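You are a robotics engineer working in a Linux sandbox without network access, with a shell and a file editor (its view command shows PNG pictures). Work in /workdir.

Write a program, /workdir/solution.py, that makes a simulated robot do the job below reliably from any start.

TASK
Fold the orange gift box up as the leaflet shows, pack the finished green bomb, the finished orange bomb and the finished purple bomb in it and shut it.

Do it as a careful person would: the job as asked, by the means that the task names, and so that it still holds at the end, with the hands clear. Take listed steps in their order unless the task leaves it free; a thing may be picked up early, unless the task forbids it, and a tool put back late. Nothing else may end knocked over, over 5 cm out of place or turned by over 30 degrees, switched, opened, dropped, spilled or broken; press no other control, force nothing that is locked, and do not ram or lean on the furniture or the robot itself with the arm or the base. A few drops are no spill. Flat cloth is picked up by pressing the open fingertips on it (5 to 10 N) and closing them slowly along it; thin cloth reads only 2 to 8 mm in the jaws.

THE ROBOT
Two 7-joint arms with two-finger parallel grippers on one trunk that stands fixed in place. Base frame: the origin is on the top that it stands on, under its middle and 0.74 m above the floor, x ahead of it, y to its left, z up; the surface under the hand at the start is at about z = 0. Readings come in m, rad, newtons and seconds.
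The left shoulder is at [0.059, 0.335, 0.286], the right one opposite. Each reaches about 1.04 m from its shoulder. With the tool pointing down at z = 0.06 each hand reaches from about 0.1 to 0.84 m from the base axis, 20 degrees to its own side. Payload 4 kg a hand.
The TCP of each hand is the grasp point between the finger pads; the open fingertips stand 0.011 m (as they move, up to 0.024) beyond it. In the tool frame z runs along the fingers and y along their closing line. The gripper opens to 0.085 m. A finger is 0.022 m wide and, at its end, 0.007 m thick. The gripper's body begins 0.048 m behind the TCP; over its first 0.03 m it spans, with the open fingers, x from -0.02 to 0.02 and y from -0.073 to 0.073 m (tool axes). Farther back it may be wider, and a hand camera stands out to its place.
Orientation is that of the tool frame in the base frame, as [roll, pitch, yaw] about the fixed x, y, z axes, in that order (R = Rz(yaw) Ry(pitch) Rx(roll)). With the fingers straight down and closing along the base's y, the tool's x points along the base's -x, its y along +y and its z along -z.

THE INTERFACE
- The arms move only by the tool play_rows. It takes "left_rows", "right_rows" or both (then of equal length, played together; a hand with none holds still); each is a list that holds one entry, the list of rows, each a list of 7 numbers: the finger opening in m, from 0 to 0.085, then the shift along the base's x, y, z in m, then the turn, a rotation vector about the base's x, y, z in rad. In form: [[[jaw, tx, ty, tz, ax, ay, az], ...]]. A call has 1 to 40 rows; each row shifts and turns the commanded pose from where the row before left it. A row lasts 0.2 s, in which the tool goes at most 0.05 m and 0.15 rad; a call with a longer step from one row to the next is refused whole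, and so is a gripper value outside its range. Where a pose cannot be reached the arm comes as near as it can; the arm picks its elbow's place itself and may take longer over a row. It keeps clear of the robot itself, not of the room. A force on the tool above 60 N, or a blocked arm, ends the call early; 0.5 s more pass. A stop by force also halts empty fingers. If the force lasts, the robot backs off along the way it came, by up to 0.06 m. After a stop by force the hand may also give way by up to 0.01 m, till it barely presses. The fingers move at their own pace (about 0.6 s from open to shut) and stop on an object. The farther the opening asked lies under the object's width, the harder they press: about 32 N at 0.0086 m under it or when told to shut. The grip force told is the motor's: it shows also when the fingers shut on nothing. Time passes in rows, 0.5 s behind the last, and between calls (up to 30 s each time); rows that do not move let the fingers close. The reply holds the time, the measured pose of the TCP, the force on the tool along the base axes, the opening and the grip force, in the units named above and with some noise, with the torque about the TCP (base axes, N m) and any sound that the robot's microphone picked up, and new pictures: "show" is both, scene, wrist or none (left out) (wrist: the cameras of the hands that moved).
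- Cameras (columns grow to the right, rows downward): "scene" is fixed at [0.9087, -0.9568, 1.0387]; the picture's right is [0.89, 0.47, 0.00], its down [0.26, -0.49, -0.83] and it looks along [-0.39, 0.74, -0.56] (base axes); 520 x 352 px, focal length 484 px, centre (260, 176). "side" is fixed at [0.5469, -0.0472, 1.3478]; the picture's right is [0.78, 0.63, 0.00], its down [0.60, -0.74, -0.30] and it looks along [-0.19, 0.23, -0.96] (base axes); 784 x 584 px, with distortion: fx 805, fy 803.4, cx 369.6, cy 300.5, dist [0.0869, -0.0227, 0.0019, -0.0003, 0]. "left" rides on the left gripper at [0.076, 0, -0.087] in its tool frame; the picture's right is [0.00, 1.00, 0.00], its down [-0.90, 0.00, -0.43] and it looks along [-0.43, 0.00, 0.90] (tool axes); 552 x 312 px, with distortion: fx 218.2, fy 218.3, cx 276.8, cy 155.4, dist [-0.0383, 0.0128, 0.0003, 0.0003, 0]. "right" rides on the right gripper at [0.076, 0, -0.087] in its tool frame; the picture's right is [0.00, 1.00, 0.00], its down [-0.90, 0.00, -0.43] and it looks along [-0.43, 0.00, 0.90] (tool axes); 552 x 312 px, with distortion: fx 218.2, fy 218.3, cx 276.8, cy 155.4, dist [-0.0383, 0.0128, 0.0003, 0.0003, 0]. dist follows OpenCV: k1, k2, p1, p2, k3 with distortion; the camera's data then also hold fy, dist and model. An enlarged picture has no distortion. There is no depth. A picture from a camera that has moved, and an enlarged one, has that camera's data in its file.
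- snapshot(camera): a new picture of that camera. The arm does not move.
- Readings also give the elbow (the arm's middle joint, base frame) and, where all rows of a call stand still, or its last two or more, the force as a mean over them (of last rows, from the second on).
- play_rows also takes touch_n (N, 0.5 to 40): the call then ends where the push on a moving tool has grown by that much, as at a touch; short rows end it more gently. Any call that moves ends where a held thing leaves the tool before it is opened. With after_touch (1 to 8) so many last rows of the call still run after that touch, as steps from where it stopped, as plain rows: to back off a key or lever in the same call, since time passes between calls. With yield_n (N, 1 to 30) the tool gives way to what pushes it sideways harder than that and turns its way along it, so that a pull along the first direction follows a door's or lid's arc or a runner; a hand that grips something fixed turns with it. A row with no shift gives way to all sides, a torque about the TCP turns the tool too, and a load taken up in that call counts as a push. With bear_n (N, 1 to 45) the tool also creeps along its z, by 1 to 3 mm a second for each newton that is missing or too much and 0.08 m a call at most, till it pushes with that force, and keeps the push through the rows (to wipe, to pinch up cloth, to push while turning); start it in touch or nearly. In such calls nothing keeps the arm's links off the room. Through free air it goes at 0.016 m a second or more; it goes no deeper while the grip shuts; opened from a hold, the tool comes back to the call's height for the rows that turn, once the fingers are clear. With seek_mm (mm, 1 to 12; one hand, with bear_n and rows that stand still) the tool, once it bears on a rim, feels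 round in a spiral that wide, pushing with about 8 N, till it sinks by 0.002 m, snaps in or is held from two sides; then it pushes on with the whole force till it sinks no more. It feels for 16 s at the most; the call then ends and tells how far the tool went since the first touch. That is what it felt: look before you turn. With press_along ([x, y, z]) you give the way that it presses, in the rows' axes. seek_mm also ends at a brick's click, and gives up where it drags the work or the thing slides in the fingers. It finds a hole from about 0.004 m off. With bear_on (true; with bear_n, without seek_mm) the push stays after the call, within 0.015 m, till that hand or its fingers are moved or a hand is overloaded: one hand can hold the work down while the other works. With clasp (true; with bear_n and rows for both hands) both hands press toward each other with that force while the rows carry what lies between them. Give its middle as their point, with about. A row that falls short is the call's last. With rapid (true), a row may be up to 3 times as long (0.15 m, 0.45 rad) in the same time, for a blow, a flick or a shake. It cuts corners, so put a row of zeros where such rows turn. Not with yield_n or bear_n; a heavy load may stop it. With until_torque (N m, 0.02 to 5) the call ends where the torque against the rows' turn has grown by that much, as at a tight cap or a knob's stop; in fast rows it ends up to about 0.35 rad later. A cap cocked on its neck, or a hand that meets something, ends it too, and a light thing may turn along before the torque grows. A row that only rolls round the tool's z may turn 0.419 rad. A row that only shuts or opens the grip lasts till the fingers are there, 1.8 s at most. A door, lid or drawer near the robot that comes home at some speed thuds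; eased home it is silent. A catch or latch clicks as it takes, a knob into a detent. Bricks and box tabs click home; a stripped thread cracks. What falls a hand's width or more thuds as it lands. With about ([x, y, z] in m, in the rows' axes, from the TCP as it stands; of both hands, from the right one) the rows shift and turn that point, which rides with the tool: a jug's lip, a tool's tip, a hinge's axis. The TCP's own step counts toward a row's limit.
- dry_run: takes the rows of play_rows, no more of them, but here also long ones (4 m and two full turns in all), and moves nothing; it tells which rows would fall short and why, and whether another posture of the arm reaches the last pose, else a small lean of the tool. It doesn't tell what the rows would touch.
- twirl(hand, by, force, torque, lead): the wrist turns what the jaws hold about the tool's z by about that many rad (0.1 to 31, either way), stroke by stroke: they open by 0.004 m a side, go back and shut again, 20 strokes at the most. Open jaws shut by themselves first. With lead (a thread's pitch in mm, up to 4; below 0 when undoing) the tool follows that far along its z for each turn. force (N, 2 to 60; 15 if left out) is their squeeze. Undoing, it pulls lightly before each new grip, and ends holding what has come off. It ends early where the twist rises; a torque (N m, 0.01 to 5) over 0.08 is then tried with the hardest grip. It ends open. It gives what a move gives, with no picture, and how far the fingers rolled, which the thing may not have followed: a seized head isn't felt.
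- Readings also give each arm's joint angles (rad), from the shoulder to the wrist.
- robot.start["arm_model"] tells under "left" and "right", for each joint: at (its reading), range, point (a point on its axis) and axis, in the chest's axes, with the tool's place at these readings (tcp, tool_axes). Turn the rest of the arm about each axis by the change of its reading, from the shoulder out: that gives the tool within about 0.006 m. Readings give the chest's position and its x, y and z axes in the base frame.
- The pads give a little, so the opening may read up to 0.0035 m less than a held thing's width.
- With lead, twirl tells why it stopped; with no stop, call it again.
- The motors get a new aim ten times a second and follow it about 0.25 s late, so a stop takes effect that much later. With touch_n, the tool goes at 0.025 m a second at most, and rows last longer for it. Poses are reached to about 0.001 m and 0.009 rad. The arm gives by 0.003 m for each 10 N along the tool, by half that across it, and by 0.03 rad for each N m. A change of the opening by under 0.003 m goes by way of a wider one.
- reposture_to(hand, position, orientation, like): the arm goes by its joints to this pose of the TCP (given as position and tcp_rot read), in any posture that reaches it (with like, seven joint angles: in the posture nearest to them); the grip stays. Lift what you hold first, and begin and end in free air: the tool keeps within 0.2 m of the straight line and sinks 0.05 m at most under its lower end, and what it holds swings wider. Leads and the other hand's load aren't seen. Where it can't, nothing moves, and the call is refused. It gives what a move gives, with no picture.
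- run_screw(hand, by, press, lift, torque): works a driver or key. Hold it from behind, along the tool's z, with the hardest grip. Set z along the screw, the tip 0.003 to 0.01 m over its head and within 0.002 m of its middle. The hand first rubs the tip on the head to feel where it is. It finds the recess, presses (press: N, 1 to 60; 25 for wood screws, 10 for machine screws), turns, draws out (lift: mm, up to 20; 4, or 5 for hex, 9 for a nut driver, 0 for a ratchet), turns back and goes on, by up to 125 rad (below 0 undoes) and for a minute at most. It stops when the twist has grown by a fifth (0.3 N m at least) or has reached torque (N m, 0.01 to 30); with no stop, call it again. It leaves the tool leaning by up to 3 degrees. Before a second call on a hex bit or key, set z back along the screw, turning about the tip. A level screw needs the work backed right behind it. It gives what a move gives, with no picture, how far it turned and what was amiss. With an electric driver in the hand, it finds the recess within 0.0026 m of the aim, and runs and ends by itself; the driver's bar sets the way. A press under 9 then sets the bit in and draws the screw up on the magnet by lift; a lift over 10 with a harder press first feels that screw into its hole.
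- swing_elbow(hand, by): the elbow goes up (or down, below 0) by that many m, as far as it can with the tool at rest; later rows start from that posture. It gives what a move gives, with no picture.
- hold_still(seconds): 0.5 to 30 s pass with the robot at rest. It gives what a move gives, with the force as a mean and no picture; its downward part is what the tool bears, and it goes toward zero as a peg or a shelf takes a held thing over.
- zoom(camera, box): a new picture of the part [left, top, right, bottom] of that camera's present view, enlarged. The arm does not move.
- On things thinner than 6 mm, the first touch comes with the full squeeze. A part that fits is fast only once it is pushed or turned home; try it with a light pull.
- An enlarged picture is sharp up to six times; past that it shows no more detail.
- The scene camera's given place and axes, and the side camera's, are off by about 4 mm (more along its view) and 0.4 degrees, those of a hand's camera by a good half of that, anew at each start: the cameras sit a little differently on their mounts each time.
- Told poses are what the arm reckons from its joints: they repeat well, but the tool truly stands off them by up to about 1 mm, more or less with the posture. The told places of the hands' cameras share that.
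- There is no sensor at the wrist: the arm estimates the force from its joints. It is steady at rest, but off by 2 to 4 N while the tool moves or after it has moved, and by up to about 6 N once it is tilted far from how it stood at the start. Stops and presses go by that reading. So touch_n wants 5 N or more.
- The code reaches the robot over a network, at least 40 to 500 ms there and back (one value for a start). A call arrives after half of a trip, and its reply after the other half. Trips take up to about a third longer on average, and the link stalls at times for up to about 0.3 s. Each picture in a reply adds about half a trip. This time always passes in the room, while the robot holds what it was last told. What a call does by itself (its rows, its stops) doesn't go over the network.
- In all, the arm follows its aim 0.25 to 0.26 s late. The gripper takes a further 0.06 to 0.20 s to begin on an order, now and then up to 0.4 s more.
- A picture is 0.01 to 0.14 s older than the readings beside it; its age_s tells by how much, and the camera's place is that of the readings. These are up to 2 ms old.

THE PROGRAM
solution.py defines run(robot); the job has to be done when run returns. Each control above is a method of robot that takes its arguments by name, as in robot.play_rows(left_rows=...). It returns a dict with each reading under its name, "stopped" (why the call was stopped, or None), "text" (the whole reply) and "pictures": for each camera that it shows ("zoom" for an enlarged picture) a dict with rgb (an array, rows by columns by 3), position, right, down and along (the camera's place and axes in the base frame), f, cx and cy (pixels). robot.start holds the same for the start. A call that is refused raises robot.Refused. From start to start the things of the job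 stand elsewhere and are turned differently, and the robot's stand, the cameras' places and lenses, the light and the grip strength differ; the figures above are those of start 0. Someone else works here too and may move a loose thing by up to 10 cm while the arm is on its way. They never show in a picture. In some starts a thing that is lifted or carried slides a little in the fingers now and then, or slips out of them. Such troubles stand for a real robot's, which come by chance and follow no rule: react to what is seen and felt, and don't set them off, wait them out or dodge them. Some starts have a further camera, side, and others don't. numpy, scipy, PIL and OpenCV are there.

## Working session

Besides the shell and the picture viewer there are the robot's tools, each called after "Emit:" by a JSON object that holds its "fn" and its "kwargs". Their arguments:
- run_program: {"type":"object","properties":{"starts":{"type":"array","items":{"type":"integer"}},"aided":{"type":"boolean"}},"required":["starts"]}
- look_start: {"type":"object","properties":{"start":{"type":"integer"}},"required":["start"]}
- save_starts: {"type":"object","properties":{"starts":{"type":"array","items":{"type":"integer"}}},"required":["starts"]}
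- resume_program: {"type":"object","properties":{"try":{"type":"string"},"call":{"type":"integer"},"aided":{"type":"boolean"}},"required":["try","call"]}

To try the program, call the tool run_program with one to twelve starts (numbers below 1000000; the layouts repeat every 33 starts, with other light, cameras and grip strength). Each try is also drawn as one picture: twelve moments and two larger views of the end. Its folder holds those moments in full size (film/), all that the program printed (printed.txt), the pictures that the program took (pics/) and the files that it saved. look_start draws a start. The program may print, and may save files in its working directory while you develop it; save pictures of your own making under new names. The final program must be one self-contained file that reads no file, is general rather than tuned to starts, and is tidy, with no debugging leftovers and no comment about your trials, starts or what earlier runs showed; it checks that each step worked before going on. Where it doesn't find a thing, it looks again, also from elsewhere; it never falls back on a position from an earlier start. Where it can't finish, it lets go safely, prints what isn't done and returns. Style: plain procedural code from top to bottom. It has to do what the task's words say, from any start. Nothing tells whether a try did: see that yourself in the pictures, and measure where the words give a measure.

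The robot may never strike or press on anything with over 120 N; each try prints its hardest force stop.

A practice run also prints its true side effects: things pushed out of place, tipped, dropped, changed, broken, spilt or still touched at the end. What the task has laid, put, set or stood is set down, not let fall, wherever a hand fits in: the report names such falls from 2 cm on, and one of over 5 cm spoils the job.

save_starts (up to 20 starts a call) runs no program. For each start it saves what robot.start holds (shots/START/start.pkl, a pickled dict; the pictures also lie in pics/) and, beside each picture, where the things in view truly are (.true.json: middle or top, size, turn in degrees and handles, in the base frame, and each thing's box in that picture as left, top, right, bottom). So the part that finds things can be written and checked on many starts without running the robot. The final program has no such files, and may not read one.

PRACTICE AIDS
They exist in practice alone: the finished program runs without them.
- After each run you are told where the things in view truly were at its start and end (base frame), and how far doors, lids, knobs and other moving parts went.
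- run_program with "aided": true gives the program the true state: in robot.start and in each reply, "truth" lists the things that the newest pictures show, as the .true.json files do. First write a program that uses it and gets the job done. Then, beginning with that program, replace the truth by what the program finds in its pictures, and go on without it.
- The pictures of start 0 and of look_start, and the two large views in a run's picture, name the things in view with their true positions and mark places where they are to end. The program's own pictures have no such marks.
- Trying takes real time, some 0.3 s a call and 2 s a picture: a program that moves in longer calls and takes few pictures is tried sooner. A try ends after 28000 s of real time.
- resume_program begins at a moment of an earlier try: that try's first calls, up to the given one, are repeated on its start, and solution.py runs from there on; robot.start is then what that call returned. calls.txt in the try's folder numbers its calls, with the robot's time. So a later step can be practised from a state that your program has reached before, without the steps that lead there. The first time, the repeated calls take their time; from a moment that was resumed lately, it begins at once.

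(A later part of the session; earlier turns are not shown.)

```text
truly, at the start (base frame, m): orange gift box middle [0.231, -0.112, 0.001], turned 67.0 degrees; finished green bomb middle [0.323, 0.29, 0.038], turned -131.0 degrees; orange gift box inside top [0.227, -0.11, 0.003], turned 67.0 degrees; finished orange bomb middle [0.38, 0.22, 0.038], turned -153.0 degrees; finished purple bomb middle [0.437, 0.151, 0.038], turned -136.0 degrees; orange gift box right front ear middle [0.358, -0.029, 0.001], turned to -0.0 degrees (shut 90.0, open 0.0); gift board middle [0.38, 0.22, 0.006], turned -141.0 degrees; orange gift box front wall middle [0.309, -0.145, 0.001], turned to 0.0 degrees (shut 90.0, open 0.0); orange gift box right outer wall middle [0.287, 0.018, 0.001], turned to -0.0 degrees (shut 90.0, open 0.0); orange gift box right wall top middle [0.302, 0.052, 0.001], turned to -0.0 degrees (shut 90.0, open 0.0); orange gift box right inner wall middle [0.316, 0.086, 0.001], turned to -0.0 degrees (shut 90.0, open 0.0); orange gift box left front ear middle [0.257, -0.261, 0.001], turned to -0.0 degrees (shut 90.0, open 0.0); orange gift box right back ear middle [0.204, 0.038, 0.001], turned to 0.0 degrees (shut 90.0, open 0.0); orange gift box back wall middle [0.152, -0.078, 0.001], turned to -0.0 degrees (shut 90.0, open 0.0); orange gift box left outer wall middle [0.174, -0.241, 0.001], turned to -0.0 degrees (shut 90.0, open 0.0); orange gift box left wall top middle [0.16, -0.275, 0.001], turned to -0.0 degrees (shut 90.0, open 0.0)
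truly, at the end (base frame, m): orange gift box middle [0.287, 0.077, 0.054], turned -19.0 degrees; finished green bomb middle [0.323, 0.29, 0.038], turned -131.0 degrees; orange gift box inside top [0.287, 0.076, 0.058], turned -19.0 degrees; finished orange bomb middle [0.38, 0.22, 0.038], turned -153.0 degrees; finished purple bomb middle [0.437, 0.151, 0.038], turned -136.0 degrees; gift board middle [0.38, 0.22, 0.006], turned -141.0 degrees; orange gift box back wall middle [0.277, 0.05, 0.107], turned to 92.4 degrees (shut 90.0, open 0.0); orange gift box right lid wing middle [0.37, -0.056, 0.075], turned to 1.1 degrees (shut 90.0, open 0.0); orange gift box right back ear middle [0.397, 0.01, 0.113], turned to -12.3 degrees (shut 90.0, open 0.0); orange gift box left back ear middle [0.179, 0.085, 0.083], turned to 89.8 degrees (shut 90.0, open 0.0); orange gift box right outer wall middle [0.42, 0.029, 0.055], turned to 0.7 degrees (shut 90.0, open 0.0); orange gift box left outer wall middle [0.153, 0.123, 0.052], turned to 1.8 degrees (shut 90.0, open 0.0); orange gift box right wall top middle [0.455, 0.017, 0.055], turned to 0.0 degrees (shut 90.0, open 0.0); orange gift box lid middle [0.254, -0.016, 0.074], turned to 48.9 degrees (shut 90.0, open 0.0); orange gift box tuck flap middle [0.235, -0.073, 0.021], turned to -8.5 degrees (shut 90.0, open 0.0); orange gift box left wall top middle [0.118, 0.134, 0.052], turned to 0.0 degrees (shut 90.0, open 0.0)
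truly, parts that move: orange gift box right front ear turns from 90 (shut) to 0 (open) degrees: -0 at the start, -27.6 to 0.7 on the way, -4.1 at the end; orange gift box front wall turns from 90 (shut) to 0 (open) degrees: 0 at the start, 0 to 150.3 on the way, 88.8 at the end; orange gift box right outer wall turns from 90 (shut) to 0 (open) degrees: -0 at the start, -0.1 to 0.7 on the way, 0.7 at the end; orange gift box right wall top turns from 90 (shut) to 0 (open) degrees: -0 at the start, -0.3 to 0.6 on the way, 0 at the end; orange gift box right inner wall turns from 90 (shut) to 0 (open) degrees: -0 at the start, -0.5 to 0.4 on the way, -0.1 at the end; orange gift box left front ear turns from 90 (shut) to 0 (open) degrees: -0 at the start, -27.6 to 159.4 on the way, 93.5 at the end; orange gift box right back ear turns from 90 (shut) to 0 (open) degrees: 0 at the start, -26.4 to 0.3 on the way, -12.3 at the end; orange gift box back wall turns from 90 (shut) to 0 (open) degrees: -0 at the start, -0.2 to 148.9 on the way, 92.4 at the end
Trouble in turning the ears in: stopped in row 40 (left hand): the force on the tool passed its limit at 70 N (the readings are from after the stop); the commanded pose is now the measured one
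Trouble in turning the ears in: finding the box again
Trouble in rolling a side wall: the box is not as expected
Trouble in rolling a side wall: the box is not as expected
Trouble in rolling a side wall: the box is not as expected
Trouble in rolling a side wall: the box is not as expected
Trouble in rolling a side wall: the box is not as expected
Not done: rolling a side wall and all that follows it.

start 142: the program ran to its end; ended at 1630 s after 657 calls; force stops 0; side effects: none; picture: runs/064_start142/film.png
truly, at the start (base frame, m): orange gift box middle [0.182, -0.135, 0.001], turned 119.0 degrees; finished green bomb middle [0.196, 0.302, 0.038], turned -166.0 degrees; orange gift box inside top [0.178, -0.137, 0.003], turned 119.0 degrees; finished orange bomb middle [0.202, 0.212, 0.038], turned 172.0 degrees; finished purple bomb middle [0.207, 0.122, 0.038], turned -171.0 degrees; orange gift box left front ear middle [0.317, -0.204, 0.001], turned to -0.0 degrees (shut 90.0, open 0.0); orange gift box front wall middle [0.256, -0.093, 0.001], turned to 0.0 degrees (shut 90.0, open 0.0); gift board middle [0.202, 0.212, 0.006], turned -176.0 degrees; orange gift box left outer wall middle [0.251, -0.258, 0.001], turned to -0.0 degrees (shut 90.0, open 0.0); orange gift box left wall top middle [0.269, -0.29, 0.001], turned to -0.0 degrees (shut 90.0, open 0.0); orange gift box left inner wall middle [0.287, -0.322, 0.001], turned to -0.0 degrees (shut 90.0, open 0.0); orange gift box right front ear middle [0.193, 0.017, 0.001], turned to -0.0 degrees (shut 90.0, open 0.0)
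truly, at the end (base frame, m): orange gift box middle [0.228, -0.24, 0.001], turned 180.0 degrees; finished green bomb middle [0.159, -0.24, 0.029], turned -29.0 degrees; orange gift box inside top [0.228, -0.244, 0.003], turned 180.0 degrees; finished orange bomb middle [0.288, -0.249, 0.029], turned -72.0 degrees; finished purple bomb middle [0.207, 0.122, 0.038], turned -171.0 degrees; orange gift box tuck flap middle [0.228, -0.332, 0.187], turned to 46.3 degrees (shut 90.0, open 0.0); orange gift box left lid wing middle [0.321, -0.296, 0.125], turned to 99.9 degrees (shut 90.0, open 0.0); orange gift box lid middle [0.228, -0.318, 0.114], turned to -26.1 degrees (shut 90.0, open 0.0); orange gift box left wall top middle [0.333, -0.24, 0.07], turned to 83.9 degrees (shut 90.0, open 0.0); orange gift box left back ear middle [0.333, -0.27, 0.035], turned to 89.5 degrees (shut 90.0, open 0.0); orange gift box left inner wall middle [0.329, -0.24, 0.037], turned to 95.4 degrees (shut 90.0, open 0.0); orange gift box left outer wall middle [0.336, -0.24, 0.036], turned to 89.6 degrees (shut 90.0, open 0.0); orange gift box left front ear middle [0.333, -0.211, 0.034], turned to 89.5 degrees (shut 90.0, open 0.0); orange gift box right lid wing middle [0.135, -0.295, 0.125], turned to 99.8 degrees (shut 90.0, open 0.0); orange gift box back wall middle [0.228, -0.292, 0.036], turned to 87.7 degrees (shut 90.0, open 0.0); orange gift box front wall middle [0.228, -0.188, 0.035], turned to 89.6 degrees (shut 90.0, open 0.0)
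truly, parts that move: orange gift box left front ear turns from 90 (shut) to 0 (open) degrees: -0 at the start, -25.1 to 159 on the way, 89.5 at the end; orange gift box front wall turns from 90 (shut) to 0 (open) degrees: 0 at the start, 0 to 148.8 on the way, 89.6 at the end; orange gift box left outer wall turns from 90 (shut) to 0 (open) degrees: -0 at the start, -0.1 to 90.4 on the way, 89.6 at the end; orange gift box left wall top turns from 90 (shut) to 0 (open) degrees: -0 at the start, -1.9 to 100.5 on the way, 83.9 at the end; orange gift box left inner wall turns from 90 (shut) to 0 (open) degrees: -0 at the start, -0.2 to 109.4 on the way, 95.4 at the end; orange gift box right front ear turns from 90 (shut) to 0 (open) degrees: -0 at the start, -25.1 to 158.8 on the way, 89.5 at the end; orange gift box left back ear turns from 90 (shut) to 0 (open) degrees: 0 at the start, -45.5 to 158.6 on the way, 89.5 at the end; orange gift box left lid wing turns from 90 (shut) to 0 (open) degrees: 0 at the start, 0 to 172 on the way, 99.9 at the end
Trouble in packing the orange bomb: a pose is out of reach
Trouble in packing the orange bomb: the orange bomb is no longer where it was
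Trouble in packing the orange bomb: the fallen orange bomb was not gripped
Trouble in packing the orange bomb: the orange bomb is no longer where it was
Trouble in packing the orange bomb: the orange bomb was not picked up
Not done: packing the orange bomb and all that follows it.

start 154: the program ran to its end; ended at 1654 s after 600 calls; force stops 0; side effects: none; picture: runs/064_start154/film.png
truly, at the start (base frame, m): orange gift box middle [0.247, -0.147, 0.001], turned 120.0 degrees; finished green bomb middle [0.221, 0.326, 0.038], turned -171.0 degrees; orange gift box inside top [0.244, -0.149, 0.003], turned 120.0 degrees; finished orange bomb middle [0.22, 0.236, 0.038], turned 167.0 degrees; finished purple bomb middle [0.219, 0.146, 0.038], turned -176.0 degrees; orange gift box left front ear middle [0.384, -0.214, 0.001], turned to -0.0 degrees (shut 90.0, open 0.0); orange gift box front wall middle [0.321, -0.104, 0.001], turned to 0.0 degrees (shut 90.0, open 0.0); orange gift box left outer wall middle [0.319, -0.269, 0.001], turned to -0.0 degrees (shut 90.0, open 0.0); orange gift box left wall top middle [0.338, -0.301, 0.001], turned to -0.0 degrees (shut 90.0, open 0.0); orange gift box left inner wall middle [0.356, -0.332, 0.001], turned to -0.0 degrees (shut 90.0, open 0.0); orange gift box right front ear middle [0.255, 0.005, 0.001], turned to -0.0 degrees (shut 90.0, open 0.0); orange gift box left back ear middle [0.239, -0.299, 0.001], turned to 0.0 degrees (shut 90.0, open 0.0); orange gift box back wall middle [0.173, -0.19, 0.001], turned to -0.0 degrees (shut 90.0, open 0.0); orange gift box right outer wall middle [0.175, -0.025, 0.001], turned to -0.0 degrees (shut 90.0, open 0.0); orange gift box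 right wall top middle [0.157, 0.007, 0.001], turned to -0.0 degrees (shut 90.0, open 0.0); orange gift box right back ear middle [0.11, -0.08, 0.001], turned to 0.0 degrees (shut 90.0, open 0.0)
truly, at the end (base frame, m): orange gift box middle [0.265, -0.268, 0.001], turned 55.0 degrees; finished green bomb middle [0.296, -0.212, 0.029], turned -57.0 degrees; orange gift box inside top [0.262, -0.266, 0.003], turned 55.0 degrees; finished orange bomb middle [0.214, -0.317, 0.029], turned 161.0 degrees; finished purple bomb middle [0.26, -0.27, 0.029], turned -180.0 degrees; orange gift box tuck flap middle [0.315, -0.303, 0.115], turned to 56.2 degrees (shut 90.0, open 0.0); orange gift box lid middle [0.258, -0.263, 0.098], turned to 54.2 degrees (shut 90.0, open 0.0); orange gift box right lid wing middle [0.326, -0.191, 0.077], turned to 89.1 degrees (shut 90.0, open 0.0); orange gift box right wall top middle [0.325, -0.183, 0.07], turned to 87.4 degrees (shut 90.0, open 0.0); orange gift box left lid wing middle [0.213, -0.351, 0.077], turned to 89.1 degrees (shut 90.0, open 0.0); orange gift box front wall middle [0.306, -0.297, 0.035], turned to 91.1 degrees (shut 90.0, open 0.0); orange gift box left wall top middle [0.204, -0.353, 0.07], turned to 92.2 degrees (shut 90.0, open 0.0); orange gift box right front ear middle [0.348, -0.199, 0.033], turned to 89.5 degrees (shut 90.0, open 0.0); orange gift box right inner wall middle [0.323, -0.185, 0.037], turned to 92.0 degrees (shut 90.0, open 0.0); orange gift box right outer wall middle [0.327, -0.18, 0.036], turned to 89.6 degrees (shut 90.0, open 0.0); orange gift box left front ear middle [0.227, -0.369, 0.033], turned to 89.5 degrees (shut 90.0, open 0.0)
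truly, parts that move: orange gift box left front ear turns from 90 (shut) to 0 (open) degrees: -0 at the start, -27 to 158.7 on the way, 89.5 at the end; orange gift box front wall turns from 90 (shut) to 0 (open) degrees: 0 at the start, -0.1 to 149.4 on the way, 91.1 at the end; orange gift box left outer wall turns from 90 (shut) to 0 (open) degrees: -0 at the start, -0 to 90.4 on the way, 89.6 at the end; orange gift box left wall top turns from 90 (shut) to 0 (open) degrees: -0 at the start, -1.8 to 100.7 on the way, 92.2 at the end; orange gift box left inner wall turns from 90 (shut) to 0 (open) degrees: -0 at the start, -0.1 to 91.4 on the way, 87.2 at the end; orange gift box right front ear turns from 90 (shut) to 0 (open) degrees: -0 at the start, -27 to 162.5 on the way, 89.5 at the end; orange gift box left back ear turns from 90 (shut) to 0 (open) degrees: 0 at the start, -43.8 to 159.8 on the way, 89.5 at the end; orange gift box back wall turns from 90 (shut) to 0 (open) degrees: -0 at the start, -0 to 153.7 on the way, 91.1 at the end
Trouble in packing the green bomb: the green bomb slipped
Not done: shutting the lid and all that follows it.

start 163: the program ran to its end; ended at 1287 s after 505 calls; force stops 1, the hardest at 72 N; side effects: none; picture: runs/064_start163/film.png
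truly, at the start (base frame, m): orange gift box middle [0.252, -0.091, 0.001], turned 78.0 degrees; finished green bomb middle [-0.002, 0.159, 0.038], turned -68.0 degrees; orange gift box inside top [0.248, -0.09, 0.003], turned 78.0 degrees; finished orange bomb middle [0.086, 0.178, 0.038], turned -90.0 degrees; finished purple bomb middle [0.174, 0.196, 0.038], turned -73.0 degrees; orange gift box right front ear middle [0.36, 0.016, 0.001], turned to -0.0 degrees (shut 90.0, open 0.0); orange gift box front wall middle [0.336, -0.108, 0.001], turned to 0.0 degrees (shut 90.0, open 0.0); orange gift box right outer wall middle [0.281, 0.048, 0.001], turned to -0.0 degrees (shut 90.0, open 0.0); orange gift box right wall top middle [0.289, 0.084, 0.001], turned to -0.0 degrees (shut 90.0, open 0.0); orange gift box right inner wall middle [0.296, 0.12, 0.001], turned to -0.0 degrees (shut 90.0, open 0.0); orange gift box right back ear middle [0.196, 0.051, 0.001], turned to 0.0 degrees (shut 90.0, open 0.0); orange gift box back wall middle [0.168, -0.073, 0.001], turned to -0.0 degrees (shut 90.0, open 0.0); orange gift box left front ear middle [0.308, -0.232, 0.001], turned to -0.0 degrees (shut 90.0, open 0.0); orange gift box left outer wall middle [0.223, -0.229, 0.001], turned to -0.0 degrees (shut 90.0, open 0.0); orange gift box right lid wing middle [0.111, 0.064, 0.001], turned to 0.0 degrees (shut 90.0, open 0.0); orange gift box left wall top middle [0.216, -0.265, 0.001], turned to -0.0 degrees (shut 90.0, open 0.0)
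truly, at the end (base frame, m): orange gift box middle [0.279, -0.218, 0.001], turned 69.0 degrees; finished green bomb middle [0.302, -0.156, 0.029], turned -68.0 degrees; finished orange bomb middle [0.252, -0.275, 0.029], turned -91.0 degrees; finished purple bomb middle [0.28, -0.219, 0.029], turned -72.0 degrees; orange gift box right wall top middle [0.317, -0.121, 0.07], turned to 86.8 degrees (shut 90.0, open 0.0); orange gift box left wall top middle [0.241, -0.316, 0.07], turned to 92.4 degrees (shut 90.0, open 0.0); orange gift box left front ear middle [0.268, -0.326, 0.034], turned to 89.5 degrees (shut 90.0, open 0.0); orange gift box right front ear middle [0.344, -0.132, 0.034], turned to 89.5 degrees (shut 90.0, open 0.0); orange gift box right lid wing middle [0.313, -0.127, 0.042], turned to 89.2 degrees (shut 90.0, open 0.0); orange gift box left lid wing middle [0.243, -0.309, 0.042], turned to 89.2 degrees (shut 90.0, open 0.0); orange gift box right outer wall middle [0.318, -0.118, 0.036], turned to 89.6 degrees (shut 90.0, open 0.0); orange gift box left outer wall middle [0.24, -0.318, 0.036], turned to 89.6 degrees (shut 90.0, open 0.0); orange gift box right inner wall middle [0.316, -0.124, 0.037], turned to 92.6 degrees (shut 90.0, open 0.0); orange gift box left inner wall middle [0.243, -0.313, 0.036], turned to 87.0 degrees (shut 90.0, open 0.0); orange gift box right back ear middle [0.291, -0.111, 0.033], turned to 89.5 degrees (shut 90.0, open 0.0); orange gift box left back ear middle [0.215, -0.305, 0.033], turned to 89.5 degrees (shut 90.0, open 0.0)
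truly, parts that move: orange gift box right front ear turns from 90 (shut) to 0 (open) degrees: -0 at the start, -27.6 to 159.6 on the way, 89.5 at the end; orange gift box front wall turns from 90 (shut) to 0 (open) degrees: 0 at the start, 0 to 150.3 on the way, 89.2 at the end; orange gift box right outer wall turns from 90 (shut) to 0 (open) degrees: -0 at the start, -0 to 90.4 on the way, 89.6 at the end; orange gift box right wall top turns from 90 (shut) to 0 (open) degrees: -0 at the start, -0.2 to 98.9 on the way, 86.8 at the end; orange gift box right inner wall turns from 90 (shut) to 0 (open) degrees: -0 at the start, -0 to 109 on the way, 92.6 at the end; orange gift box right back ear turns from 90 (shut) to 0 (open) degrees: 0 at the start, -50.7 to 159.8 on the way, 89.5 at the end; orange gift box back wall turns from 90 (shut) to 0 (open) degrees: -0 at the start, -0 to 155.5 on the way, 91.1 at the end; orange gift box left front ear turns from 90 (shut) to 0 (open) degrees: -0 at the start, -27.6 to 159.2 on the way, 89.5 at the end
Trouble in packing the orange bomb: stopped in row 7 (right hand): the force on the tool passed its limit at 72 N (the readings are from after the stop); the commanded pose is now the measured one
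The box is folded, packed and shut.

start 150: the program ran to its end; ended at 1666 s after 633 calls; force stops 0; side effects: none; picture: runs/064_start150/film.png
truly, at the start (base frame, m): orange gift box middle [0.138, 0.099, 0.001], turned -89.0 degrees; finished green bomb middle [0.263, -0.218, 0.038], turned 176.0 degrees; orange gift box inside top [0.142, 0.099, 0.003], turned -89.0 degrees; finished orange bomb middle [0.241, -0.305, 0.038], turned 154.0 degrees; finished purple bomb middle [0.219, -0.392, 0.038], turned 171.0 degrees; box leaflet middle [0.571, -0.046, 0.133], turned -104.0 degrees; orange gift box right lid wing middle [0.309, -0.021, 0.001], turned to 0.0 degrees (shut 90.0, open 0.0); orange gift box right back ear middle [0.224, -0.026, 0.001], turned to 0.0 degrees (shut 90.0, open 0.0); orange gift box tuck flap middle [0.389, 0.102, 0.001], turned to -0.0 degrees (shut 90.0, open 0.0); orange gift box lid middle [0.308, 0.101, 0.001], turned to -0.0 degrees (shut 90.0, open 0.0); orange gift box back wall middle [0.224, 0.1, 0.001], turned to -0.0 degrees (shut 90.0, open 0.0); orange gift box right outer wall middle [0.14, -0.042, 0.001], turned to -0.0 degrees (shut 90.0, open 0.0); orange gift box right wall top middle [0.141, -0.079, 0.001], turned to -0.0 degrees (shut 90.0, open 0.0); orange gift box right inner wall middle [0.141, -0.116, 0.001], turned to -0.0 degrees (shut 90.0, open 0.0); gift board middle [0.241, -0.305, 0.006], turned 166.0 degrees; orange gift box left lid wing middle [0.306, 0.224, 0.001], turned to 0.0 degrees (shut 90.0, open 0.0)
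truly, at the end (base frame, m): orange gift box middle [0.318, 0.202, 0.001], turned 113.0 degrees; finished green bomb middle [0.293, 0.265, 0.029], turned 167.0 degrees; orange gift box inside top [0.315, 0.2, 0.003], turned 113.0 degrees; finished orange bomb middle [0.34, 0.139, 0.029], turned 122.0 degrees; finished purple bomb middle [0.32, 0.2, 0.029], turned 138.0 degrees; orange gift box right wall top middle [0.278, 0.298, 0.07], turned to 91.1 degrees (shut 90.0, open 0.0); orange gift box left wall top middle [0.359, 0.106, 0.07], turned to 88.3 degrees (shut 90.0, open 0.0); orange gift box right lid wing middle [0.279, 0.291, 0.042], turned to 89.2 degrees (shut 90.0, open 0.0); orange gift box right outer wall middle [0.276, 0.3, 0.036], turned to 89.6 degrees (shut 90.0, open 0.0); orange gift box left lid wing middle [0.355, 0.112, 0.042], turned to 91.5 degrees (shut 90.0, open 0.0); orange gift box left back ear middle [0.333, 0.095, 0.033], turned to 89.5 degrees (shut 90.0, open 0.0); orange gift box left outer wall middle [0.36, 0.103, 0.036], turned to 89.6 degrees (shut 90.0, open 0.0); orange gift box right inner wall middle [0.279, 0.295, 0.036], turned to 88.3 degrees (shut 90.0, open 0.0); orange gift box left inner wall middle [0.358, 0.109, 0.037], turned to 91.1 degrees (shut 90.0, open 0.0); orange gift box right back ear middle [0.252, 0.287, 0.033], turned to 89.5 degrees (shut 90.0, open 0.0); box leaflet middle [0.571, -0.046, 0.133], turned -104.0 degrees
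truly, parts that move: orange gift box right lid wing turns from 90 (shut) to 0 (open) degrees: 0 at the start, 0 to 170.5 on the way, 89.2 at the end; orange gift box right back ear turns from 90 (shut) to 0 (open) degrees: 0 at the start, -44.5 to 155.4 on the way, 89.5 at the end; orange gift box tuck flap turns from 90 (shut) to 0 (open) degrees: -0 at the start, -1.9 to 113.9 on the way, 88.2 at the end; orange gift box lid turns from 90 (shut) to 0 (open) degrees: -0 at the start, -48.6 to 91.9 on the way, 91.4 at the end; orange gift box back wall turns from 90 (shut) to 0 (open) degrees: -0 at the start, -0 to 153.9 on the way, 91.1 at the end; orange gift box right outer wall turns from 90 (shut) to 0 (open) degrees: -0 at the start, -0.1 to 90.3 on the way, 89.6 at the end; orange gift box right wall top turns from 90 (shut) to 0 (open) degrees: -0 at the start, -0.2 to 99.4 on the way, 91.1 at the end; orange gift box right inner wall turns from 90 (shut) to 0 (open) degrees: -0 at the start, -0.7 to 97.1 on the way, 88.3 at the end
Trouble in packing the purple bomb: the purple bomb is no longer where it was
The box is folded, packed and shut.

start 162: the program ran to its end; ended at 3079 s after 1185 calls; force stops 1, the hardest at 60 N; side effects: none; picture: runs/064_start162/film.png
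truly, at the start (base frame, m): orange gift box middle [0.141, 0.08, 0.001], turned -81.0 degrees; finished green bomb middle [0.27, -0.258, 0.038], turned 177.0 degrees; orange gift box inside top [0.144, 0.08, 0.003], turned -81.0 degrees; finished orange bomb middle [0.249, -0.346, 0.038], turned 155.0 degrees; finished purple bomb middle [0.229, -0.433, 0.038], turned 172.0 degrees; box leaflet middle [0.568, 0.135, 0.133], turned -94.0 degrees; orange gift box right lid wing middle [0.327, -0.015, 0.001], turned to 0.0 degrees (shut 90.0, open 0.0); orange gift box tuck flap middle [0.388, 0.119, 0.001], turned to -0.0 degrees (shut 90.0, open 0.0); gift board middle [0.249, -0.346, 0.006], turned 167.0 degrees; orange gift box lid middle [0.308, 0.106, 0.001], turned to -0.0 degrees (shut 90.0, open 0.0); orange gift box right back ear middle [0.243, -0.032, 0.001], turned to 0.0 degrees (shut 90.0, open 0.0)
truly, at the end (base frame, m): orange gift box middle [0.246, 0.237, 0.001], turned 115.0 degrees; finished green bomb middle [0.214, 0.301, 0.029], turned 176.0 degrees; orange gift box inside top [0.243, 0.235, 0.003], turned 115.0 degrees; finished orange bomb middle [0.276, 0.184, 0.029], turned 98.0 degrees; finished purple bomb middle [0.229, -0.433, 0.038], turned 172.0 degrees; orange gift box tuck flap middle [0.165, 0.198, 0.187], turned to 46.5 degrees (shut 90.0, open 0.0); orange gift box right lid wing middle [0.157, 0.297, 0.125], turned to 100.7 degrees (shut 90.0, open 0.0); orange gift box front wall middle [0.292, 0.259, 0.035], turned to 90.3 degrees (shut 90.0, open 0.0); orange gift box right wall top middle [0.201, 0.331, 0.07], turned to 91.3 degrees (shut 90.0, open 0.0); orange gift box left lid wing middle [0.236, 0.13, 0.125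], turned to 101.5 degrees (shut 90.0, open 0.0); orange gift box lid middle [0.177, 0.204, 0.114], turned to -26.2 degrees (shut 90.0, open 0.0); orange gift box right front ear middle [0.227, 0.343, 0.034], turned to 89.5 degrees (shut 90.0, open 0.0); orange gift box left wall top middle [0.291, 0.143, 0.07], turned to 88.9 degrees (shut 90.0, open 0.0); orange gift box right inner wall middle [0.203, 0.328, 0.036], turned to 88.1 degrees (shut 90.0, open 0.0); orange gift box right outer wall middle [0.2, 0.334, 0.036], turned to 89.6 degrees (shut 90.0, open 0.0); gift board middle [0.249, -0.346, 0.006], turned 167.0 degrees
truly, parts that move: orange gift box right lid wing turns from 90 (shut) to 0 (open) degrees: 0 at the start, -0.9 to 172 on the way, 100.7 at the end; orange gift box tuck flap turns from 90 (shut) to 0 (open) degrees: -0 at the start, -3.8 to 90.7 on the way, 46.5 at the end; orange gift box lid turns from 90 (shut) to 0 (open) degrees: -0 at the start, -49.6 to 2.9 on the way, -26.2 at the end; orange gift box right back ear turns from 90 (shut) to 0 (open) degrees: 0 at the start, -34.2 to 153.7 on the way, 89.4 at the end; orange gift box right inner wall turns from 90 (shut) to 0 (open) degrees: -0 at the start, -0.6 to 108.5 on the way, 88.1 at the end; orange gift box right wall top turns from 90 (shut) to 0 (open) degrees: -0 at the start, -0.2 to 100.3 on the way, 91.3 at the end; orange gift box left lid wing turns from 90 (shut) to 0 (open) degrees: 0 at the start, -0.2 to 171.9 on the way, 101.5 at the end; orange gift box left back ear turns from 90 (shut) to 0 (open) degrees: 0 at the start, -34.2 to 156.2 on the way, 89.4 at the end
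Trouble in turning a wing in: there is no room for the next step
Trouble in packing the orange bomb: stopped in row 6 (left hand): the force on the tool passed its limit at 60 N (the readings are from after the stop); the commanded pose is now the measured one
Trouble in packing the orange bomb: the fallen orange bomb was not gripped
Trouble in packing the orange bomb: the fallen orange bomb was not gripped
Trouble in packing the orange bomb: the fallen orange bomb was not gripped
Trouble in packing the orange bomb: the fallen orange bomb was not gripped
Trouble in packing the orange bomb: the fallen orange bomb was not gripped
Trouble in packing the orange bomb: the fallen orange bomb was not gripped
Not done: packing the orange bomb and all that follows it.

start 139: the program ran to its end; ended at 1148 s after 523 calls; force stops 0; side effects: gift green on the floor; gift green was dropped, not set down; picture: runs/064_start139/film.png
truly, at the start (base frame, m): orange gift box middle [0.344, -0.185, 0.001], turned 91.0 degrees; finished green bomb middle [0.198, 0.213, 0.038], turned -178.0 degrees; orange gift box inside top [0.34, -0.185, 0.003], turned 91.0 degrees; finished orange bomb middle [0.185, 0.124, 0.038], turned 160.0 degrees; finished purple bomb middle [0.173, 0.035, 0.038], turned 177.0 degrees; orange gift box left front ear middle [0.429, -0.311, 0.001], turned to -0.0 degrees (shut 90.0, open 0.0); orange gift box right inner wall middle [0.341, 0.029, 0.001], turned to -0.0 degrees (shut 90.0, open 0.0); orange gift box right wall top middle [0.341, -0.007, 0.001], turned to -0.0 degrees (shut 90.0, open 0.0); orange gift box front wall middle [0.429, -0.184, 0.001], turned to 0.0 degrees (shut 90.0, open 0.0); orange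 gift box left outer wall middle [0.346, -0.327, 0.001], turned to -0.0 degrees (shut 90.0, open 0.0); orange gift box right outer wall middle [0.342, -0.044, 0.001], turned to -0.0 degrees (shut 90.0, open 0.0); orange gift box left wall top middle [0.346, -0.364, 0.001], turned to -0.0 degrees (shut 90.0, open 0.0); orange gift box right front ear middle [0.426, -0.057, 0.001], turned to -0.0 degrees (shut 90.0, open 0.0); orange gift box left inner wall middle [0.347, -0.4, 0.001], turned to -0.0 degrees (shut 90.0, open 0.0); orange gift box right back ear middle [0.258, -0.06, 0.001], turned to 0.0 degrees (shut 90.0, open 0.0); gift board middle [0.185, 0.124, 0.006], turned 172.0 degrees
truly, at the end (base frame, m): orange gift box middle [0.376, -0.188, 0.001], turned 78.0 degrees; finished green bomb middle [0.72, 0.026, -0.717], turned 112.0 degrees; orange gift box inside top [0.372, -0.188, 0.003], turned 78.0 degrees; finished orange bomb middle [0.185, 0.124, 0.038], turned 160.0 degrees; finished purple bomb middle [0.173, 0.035, 0.038], turned 177.0 degrees; orange gift box left lid wing middle [0.302, -0.267, 0.125], turned to 100.7 degrees (shut 90.0, open 0.0); orange gift box tuck flap middle [0.286, -0.169, 0.188], turned to 45.0 degrees (shut 90.0, open 0.0); orange gift box left wall top middle [0.354, -0.291, 0.07], turned to 90.2 degrees (shut 90.0, open 0.0); orange gift box lid middle [0.299, -0.172, 0.114], turned to -23.8 degrees (shut 90.0, open 0.0); orange gift box left outer wall middle [0.353, -0.293, 0.036], turned to 89.6 degrees (shut 90.0, open 0.0); orange gift box left inner wall middle [0.354, -0.287, 0.036], turned to 89.2 degrees (shut 90.0, open 0.0); orange gift box left front ear middle [0.382, -0.297, 0.034], turned to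 89.5 degrees (shut 90.0, open 0.0); orange gift box left back ear middle [0.324, -0.284, 0.035], turned to 89.4 degrees (shut 90.0, open 0.0); orange gift box right lid wing middle [0.341, -0.086, 0.125], turned to 99.8 degrees (shut 90.0, open 0.0); orange gift box front wall middle [0.426, -0.199, 0.035], turned to 90.1 degrees (shut 90.0, open 0.0); orange gift box back wall middle [0.324, -0.177, 0.036], turned to 86.6 degrees (shut 90.0, open 0.0)
truly, parts that move: orange gift box left front ear turns from 90 (shut) to 0 (open) degrees: -0 at the start, -27.6 to 159.4 on the way, 89.5 at the end; orange gift box right inner wall turns from 90 (shut) to 0 (open) degrees: -0 at the start, -0 to 108.8 on the way, 94.1 at the end; orange gift box right wall top turns from 90 (shut) to 0 (open) degrees: -0 at the start, -0 to 100.8 on the way, 85.3 at the end; orange gift box front wall turns from 90 (shut) to 0 (open) degrees: 0 at the start, 0 to 150.2 on the way, 90.1 at the end; orange gift box left outer wall turns from 90 (shut) to 0 (open) degrees: -0 at the start, -0 to 90.4 on the way, 89.6 at the end; orange gift box right outer wall turns from 90 (shut) to 0 (open) degrees: -0 at the start, -0 to 90.4 on the way, 89.6 at the end; orange gift box left wall top turns from 90 (shut) to 0 (open) degrees: -0 at the start, -1.9 to 100.6 on the way, 90.2 at the end; orange gift box right front ear turns from 90 (shut) to 0 (open) degrees: -0 at the start, -27.6 to 156.9 on the way, 89.5 at the end
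Trouble in packing the green bomb: the green bomb slipped
Trouble in packing the green bomb: the green bomb is not to be seen
Trouble in packing the green bomb: the green bomb is not to be seen
Trouble in packing the green bomb: the green bomb is not to be seen
Trouble in packing the green bomb: the green bomb is not to be seen
Trouble in packing the green bomb: the green bomb is not to be seen
Trouble in packing the green bomb: the green bomb is not to be seen
Trouble in packing the green bomb: the green bomb is not to be seen
Not done: packing the green bomb and all that follows it.

start 148: the program ran to its end; ended at 1174 s after 435 calls; force stops 0; side effects: none; picture: runs/064_start148/film.png
truly, at the start (base frame, m): orange gift box middle [0.305, -0.148, 0.001], turned 85.0 degrees; finished green bomb middle [0.319, 0.365, 0.038], turned 162.0 degrees; orange gift box inside top [0.301, -0.148, 0.003], turned 85.0 degrees; finished orange bomb middle [0.276, 0.286, 0.038], turned 140.0 degrees; finished purple bomb middle [0.233, 0.207, 0.038], turned 157.0 degrees; orange gift box right front ear middle [0.4, -0.029, 0.001], turned to -0.0 degrees (shut 90.0, open 0.0); orange gift box right outer wall middle [0.317, -0.007, 0.001], turned to -0.0 degrees (shut 90.0, open 0.0); orange gift box right wall top middle [0.32, 0.03, 0.001], turned to -0.0 degrees (shut 90.0, open 0.0); orange gift box right inner wall middle [0.323, 0.066, 0.001], turned to -0.0 degrees (shut 90.0, open 0.0); orange gift box front wall middle [0.39, -0.155, 0.001], turned to 0.0 degrees (shut 90.0, open 0.0); orange gift box right back ear middle [0.232, -0.015, 0.001], turned to 0.0 degrees (shut 90.0, open 0.0); gift board middle [0.276, 0.286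, 0.006], turned 152.0 degrees; orange gift box back wall middle [0.22, -0.141, 0.001], turned to -0.0 degrees (shut 90.0, open 0.0); orange gift box right lid wing middle [0.147, -0.012, 0.001], turned to 0.0 degrees (shut 90.0, open 0.0); orange gift box left front ear middle [0.378, -0.281, 0.001], turned to -0.0 degrees (shut 90.0, open 0.0); orange gift box lid middle [0.136, -0.134, 0.001], turned to -0.0 degrees (shut 90.0, open 0.0)
truly, at the end (base frame, m): orange gift box middle [0.335, -0.175, 0.001], turned 71.0 degrees; finished green bomb middle [0.352, -0.116, 0.029], turned 157.0 degrees; orange gift box inside top [0.331, -0.174, 0.003], turned 71.0 degrees; finished orange bomb middle [0.312, -0.238, 0.029], turned -158.0 degrees; finished purple bomb middle [0.333, -0.175, 0.029], turned 149.0 degrees; orange gift box right wall top middle [0.369, -0.077, 0.07], turned to 85.0 degrees (shut 90.0, open 0.0); orange gift box left wall top middle [0.3, -0.274, 0.07], turned to 91.9 degrees (shut 90.0, open 0.0); orange gift box right front ear middle [0.397, -0.086, 0.034], turned to 89.5 degrees (shut 90.0, open 0.0); orange gift box right lid wing middle [0.366, -0.083, 0.042], turned to 89.2 degrees (shut 90.0, open 0.0); orange gift box left front ear middle [0.327, -0.283, 0.034], turned to 89.5 degrees (shut 90.0, open 0.0); orange gift box right outer wall middle [0.37, -0.074, 0.036], turned to 89.6 degrees (shut 90.0, open 0.0); orange gift box left lid wing middle [0.301, -0.267, 0.042], turned to 89.2 degrees (shut 90.0, open 0.0); orange gift box right inner wall middle [0.368, -0.08, 0.037], turned to 94.3 degrees (shut 90.0, open 0.0); orange gift box left outer wall middle [0.299, -0.276, 0.036], turned to 89.6 degrees (shut 90.0,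 open 0.0); orange gift box left inner wall middle [0.301, -0.27, 0.036], turned to 87.5 degrees (shut 90.0, open 0.0); orange gift box right back ear middle [0.343, -0.067, 0.033], turned to 89.5 degrees (shut 90.0, open 0.0)
truly, parts that move: orange gift box right front ear turns from 90 (shut) to 0 (open) degrees: -0 at the start, -29 to 160.2 on the way, 89.5 at the end; orange gift box right outer wall turns from 90 (shut) to 0 (open) degrees: -0 at the start, -0.1 to 90.3 on the way, 89.6 at the end; orange gift box right wall top turns from 90 (shut) to 0 (open) degrees: -0 at the start, -0.3 to 99 on the way, 85 at the end; orange gift box right inner wall turns from 90 (shut) to 0 (open) degrees: -0 at the start, -0 to 107.5 on the way, 94.3 at the end; orange gift box front wall turns from 90 (shut) to 0 (open) degrees: 0 at the start, -0.1 to 150.7 on the way, 89.2 at the end; orange gift box right back ear turns from 90 (shut) to 0 (open) degrees: 0 at the start, -44.6 to 156.7 on the way, 89.5 at the end; orange gift box back wall turns from 90 (shut) to 0 (open) degrees: -0 at the start, -0.1 to 153.9 on the way, 91.1 at the end; orange gift box right lid wing turns from 90 (shut) to 0 (open) degrees: 0 at the start, -0.7 to 172 on the way, 89.2 at the end
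The box is folded, packed and shut.

start 158: the program ran to its end; ended at 1746 s after 729 calls; force stops 0; side effects: none; picture: runs/064_start158/film.png
truly, at the start (base frame, m): orange gift box middle [0.182, -0.082, 0.001], turned -151.0 degrees; finished green bomb middle [0.195, 0.433, 0.038], turned -164.0 degrees; orange gift box inside top [0.184, -0.085, 0.003], turned -151.0 degrees; finished orange bomb middle [0.204, 0.344, 0.038], turned 174.0 degrees; finished purple bomb middle [0.213, 0.254, 0.038], turned -169.0 degrees; orange gift box left inner wall middle [0.37, 0.024, 0.001], turned to -0.0 degrees (shut 90.0, open 0.0); orange gift box left wall top middle [0.338, 0.006, 0.001], turned to -0.0 degrees (shut 90.0, open 0.0); orange gift box left outer wall middle [0.306, -0.012, 0.001], turned to -0.0 degrees (shut 90.0, open 0.0); orange gift box left front ear middle [0.252, 0.054, 0.001], turned to -0.0 degrees (shut 90.0, open 0.0); orange gift box left back ear middle [0.334, -0.093, 0.001], turned to 0.0 degrees (shut 90.0, open 0.0); orange gift box left lid wing middle [0.372, -0.169, 0.001], turned to 0.0 degrees (shut 90.0, open 0.0); orange gift box front wall middle [0.141, -0.008, 0.001], turned to 0.0 degrees (shut 90.0, open 0.0); orange gift box back wall middle [0.224, -0.156, 0.001], turned to -0.0 degrees (shut 90.0, open 0.0); gift board middle [0.204, 0.344, 0.006], turned -174.0 degrees; orange gift box lid middle [0.266, -0.23, 0.001], turned to -0.0 degrees (shut 90.0, open 0.0)
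truly, at the end (base frame, m): orange gift box middle [0.341, -0.173, 0.001], turned 73.0 degrees; finished green bomb middle [0.363, -0.105, 0.029], turned 142.0 degrees; orange gift box inside top [0.337, -0.172, 0.003], turned 73.0 degrees; finished orange bomb middle [0.327, -0.233, 0.029], turned -135.0 degrees; finished purple bomb middle [0.213, 0.254, 0.038], turned -169.0 degrees; orange gift box left lid wing middle [0.263, -0.246, 0.125], turned to 99.9 degrees (shut 90.0, open 0.0); orange gift box tuck flap middle [0.256, -0.147, 0.188], turned to 44.3 degrees (shut 90.0, open 0.0); orange gift box left wall top middle [0.31, -0.273, 0.07], turned to 90.9 degrees (shut 90.0, open 0.0); orange gift box left front ear middle [0.338, -0.281, 0.034], turned to 89.5 degrees (shut 90.0, open 0.0); orange gift box lid middle [0.269, -0.151, 0.114], turned to -25.3 degrees (shut 90.0, open 0.0); orange gift box left outer wall middle [0.309, -0.276, 0.036], turned to 89.6 degrees (shut 90.0, open 0.0); orange gift box left inner wall middle [0.311, -0.27, 0.036], turned to 88.5 degrees (shut 90.0, open 0.0); orange gift box left back ear middle [0.282, -0.264, 0.035], turned to 89.4 degrees (shut 90.0, open 0.0); orange gift box front wall middle [0.39, -0.188, 0.035], turned to 90.3 degrees (shut 90.0, open 0.0); orange gift box right lid wing middle [0.317, -0.069, 0.125], turned to 100.2 degrees (shut 90.0, open 0.0); orange gift box back wall middle [0.291, -0.158, 0.036], turned to 88.4 degrees (shut 90.0, open 0.0)
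truly, parts that move: orange gift box left inner wall turns from 90 (shut) to 0 (open) degrees: -0 at the start, -0 to 108.6 on the way, 88.5 at the end; orange gift box left wall top turns from 90 (shut) to 0 (open) degrees: -0 at the start, -1.6 to 99.9 on the way, 90.9 at the end; orange gift box left outer wall turns from 90 (shut) to 0 (open) degrees: -0 at the start, -0.1 to 90.3 on the way, 89.6 at the end; orange gift box left front ear turns from 90 (shut) to 0 (open) degrees: -0 at the start, -29.2 to 158.1 on the way, 89.5 at the end; orange gift box left back ear turns from 90 (shut) to 0 (open) degrees: 0 at the start, -37.8 to 157.1 on the way, 89.4 at the end; orange gift box left lid wing turns from 90 (shut) to 0 (open) degrees: 0 at the start, 0 to 172 on the way, 99.9 at the end; orange gift box front wall turns from 90 (shut) to 0 (open) degrees: 0 at the start, -0.1 to 150.7 on the way, 90.3 at the end; orange gift box back wall turns from 90 (shut) to 0 (open) degrees: -0 at the start, -0.1 to 152.2 on the way, 88.4 at the end
Trouble in packing the orange bomb: the orange bomb is no longer where it was
Trouble in packing the orange bomb: the orange bomb is no longer where it was
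Trouble in packing the orange bomb: the orange bomb is no longer where it was
Trouble in packing the orange bomb: the orange bomb is no longer where it was
Trouble in packing the orange bomb: the orange bomb is no longer where it was
Trouble in packing the orange bomb: the orange bomb is no longer where it was
Trouble in packing the orange bomb: the orange bomb is no longer where it was
Not done: packing the orange bomb and all that follows it.
```

```bash
cd /workdir; ls; cat lg.py; wc -l src/*.py; ls runs | tail -30
```

```text
__pycache__
aided.py
col.py
draw1.py
e7.py
e8.py
e9.py
exa.py
exb.py
feas.py
fitpush.py
gap.pkl
l1.py
l2.py
l3.py
last.sh
lay.py
lg.py
lg.sh
loc.py
log.txt
m.png
m2a.txt
m2b.txt
maps.py
mk.sh
mock.py
mock2.py
mock3.py
mont.py
o1.txt
o2.txt
old
pics
plan0.py
plan1.py
plan10.py
plan11.py
plan12.py
plan2.py
plan3.py
plan4.py
plan5.py
plan6.py
plan7.py
plan8.py
plan9.py
rec.py
recs.py
res.py
res10.pkl
res14.pkl
res25.pkl
res28.pkl
res29.pkl
res30.pkl
runs
sh.py
shots
show_true.py
sim.py
solution.py
src
start0
t1.py
t2.py
t3.py
t4.py
t5.py
t6.py
t7.py
t8.py
t9.py
tab.py
tables.json
top.log
true_poses.json
v
vb.py
vb2.py
vb3.py
vb4.py
vb5.py
vis.py
vt.py
vt1.py
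vt2.py
vt3.py
vt4.py
vt5.py
vt6.py
watch.py
world.py
x1.py
x2.py
x3.py
"""lg.py RUN START [from-pattern] [keys]: condensed log; only angles that changed by >=2 since last shown"""
import sys,re
run,st=sys.argv[1:3]; frm=sys.argv[3] if len(sys.argv)>3 else ''; skip=sys.argv[4] if len(sys.argv)>4 else '^hold|^room \\d+, 0 at|^touched|^at |^closed|^ear|^edge'
on=not frm; last={}; lb=''
for l in open(f'runs/{run}_start{st}/log.txt'):
    l=re.sub(r'\s+',' ',l).replace('. ',' ').replace('.]',']').replace('[ ','[').strip()
    if frm and re.search(frm,l): on=True
    if not on or re.search(skip,l): continue
    a={k:int(v) for k,v in re.findall(r' ([A-Z]{1,3})=(-?\d+)',l)}; l=re.sub(r' [A-Z]{1,3}=-?\d+','',l)
    m=re.search(r' \[[-\d t]+\]$',l)
    if m:
        ch={k:a.get(k,0) for k in {*a,*last} if abs(a.get(k,0)-last.get(k,0))>=(2 if k in('BW','FW','L','TF') else 4)}; last.update(ch)
        if m.group(0)==lb: l=l[:m.start()]
        lb=m.group(0); l+=''.join(f' {k}={v}' for k,v in sorted(ch.items()))
    print(l[:230])
t=open(f'runs/{run}_start{st}/printed.txt').read()
if 'Traceback' in t: print(t[t.index('Traceback'):][-700:])
  295 src/a_core.py
   74 src/b_model.py
   26 src/c_see.py
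  276 src/c_track.py
  179 src/c_view.py
  237 src/d_fold.py
  381 src/d_place.py
   42 src/dev.py
  203 src/e_pack.py
   67 src/f_shut.py
  251 src/g_main.py
 2031 total
061_start114
061_start117
061_start118
061_start122
061_start127
061_start130
062_start101
062_start103
062_start106
062_start109
062_start114
062_start122
063_start100
063_start101
063_start103
063_start109
063_start114
063_start122
064_start139
064_start142
064_start146
064_start148
064_start150
064_start154
064_start157
064_start158
064_start160
064_start161
064_start162
064_start163
```

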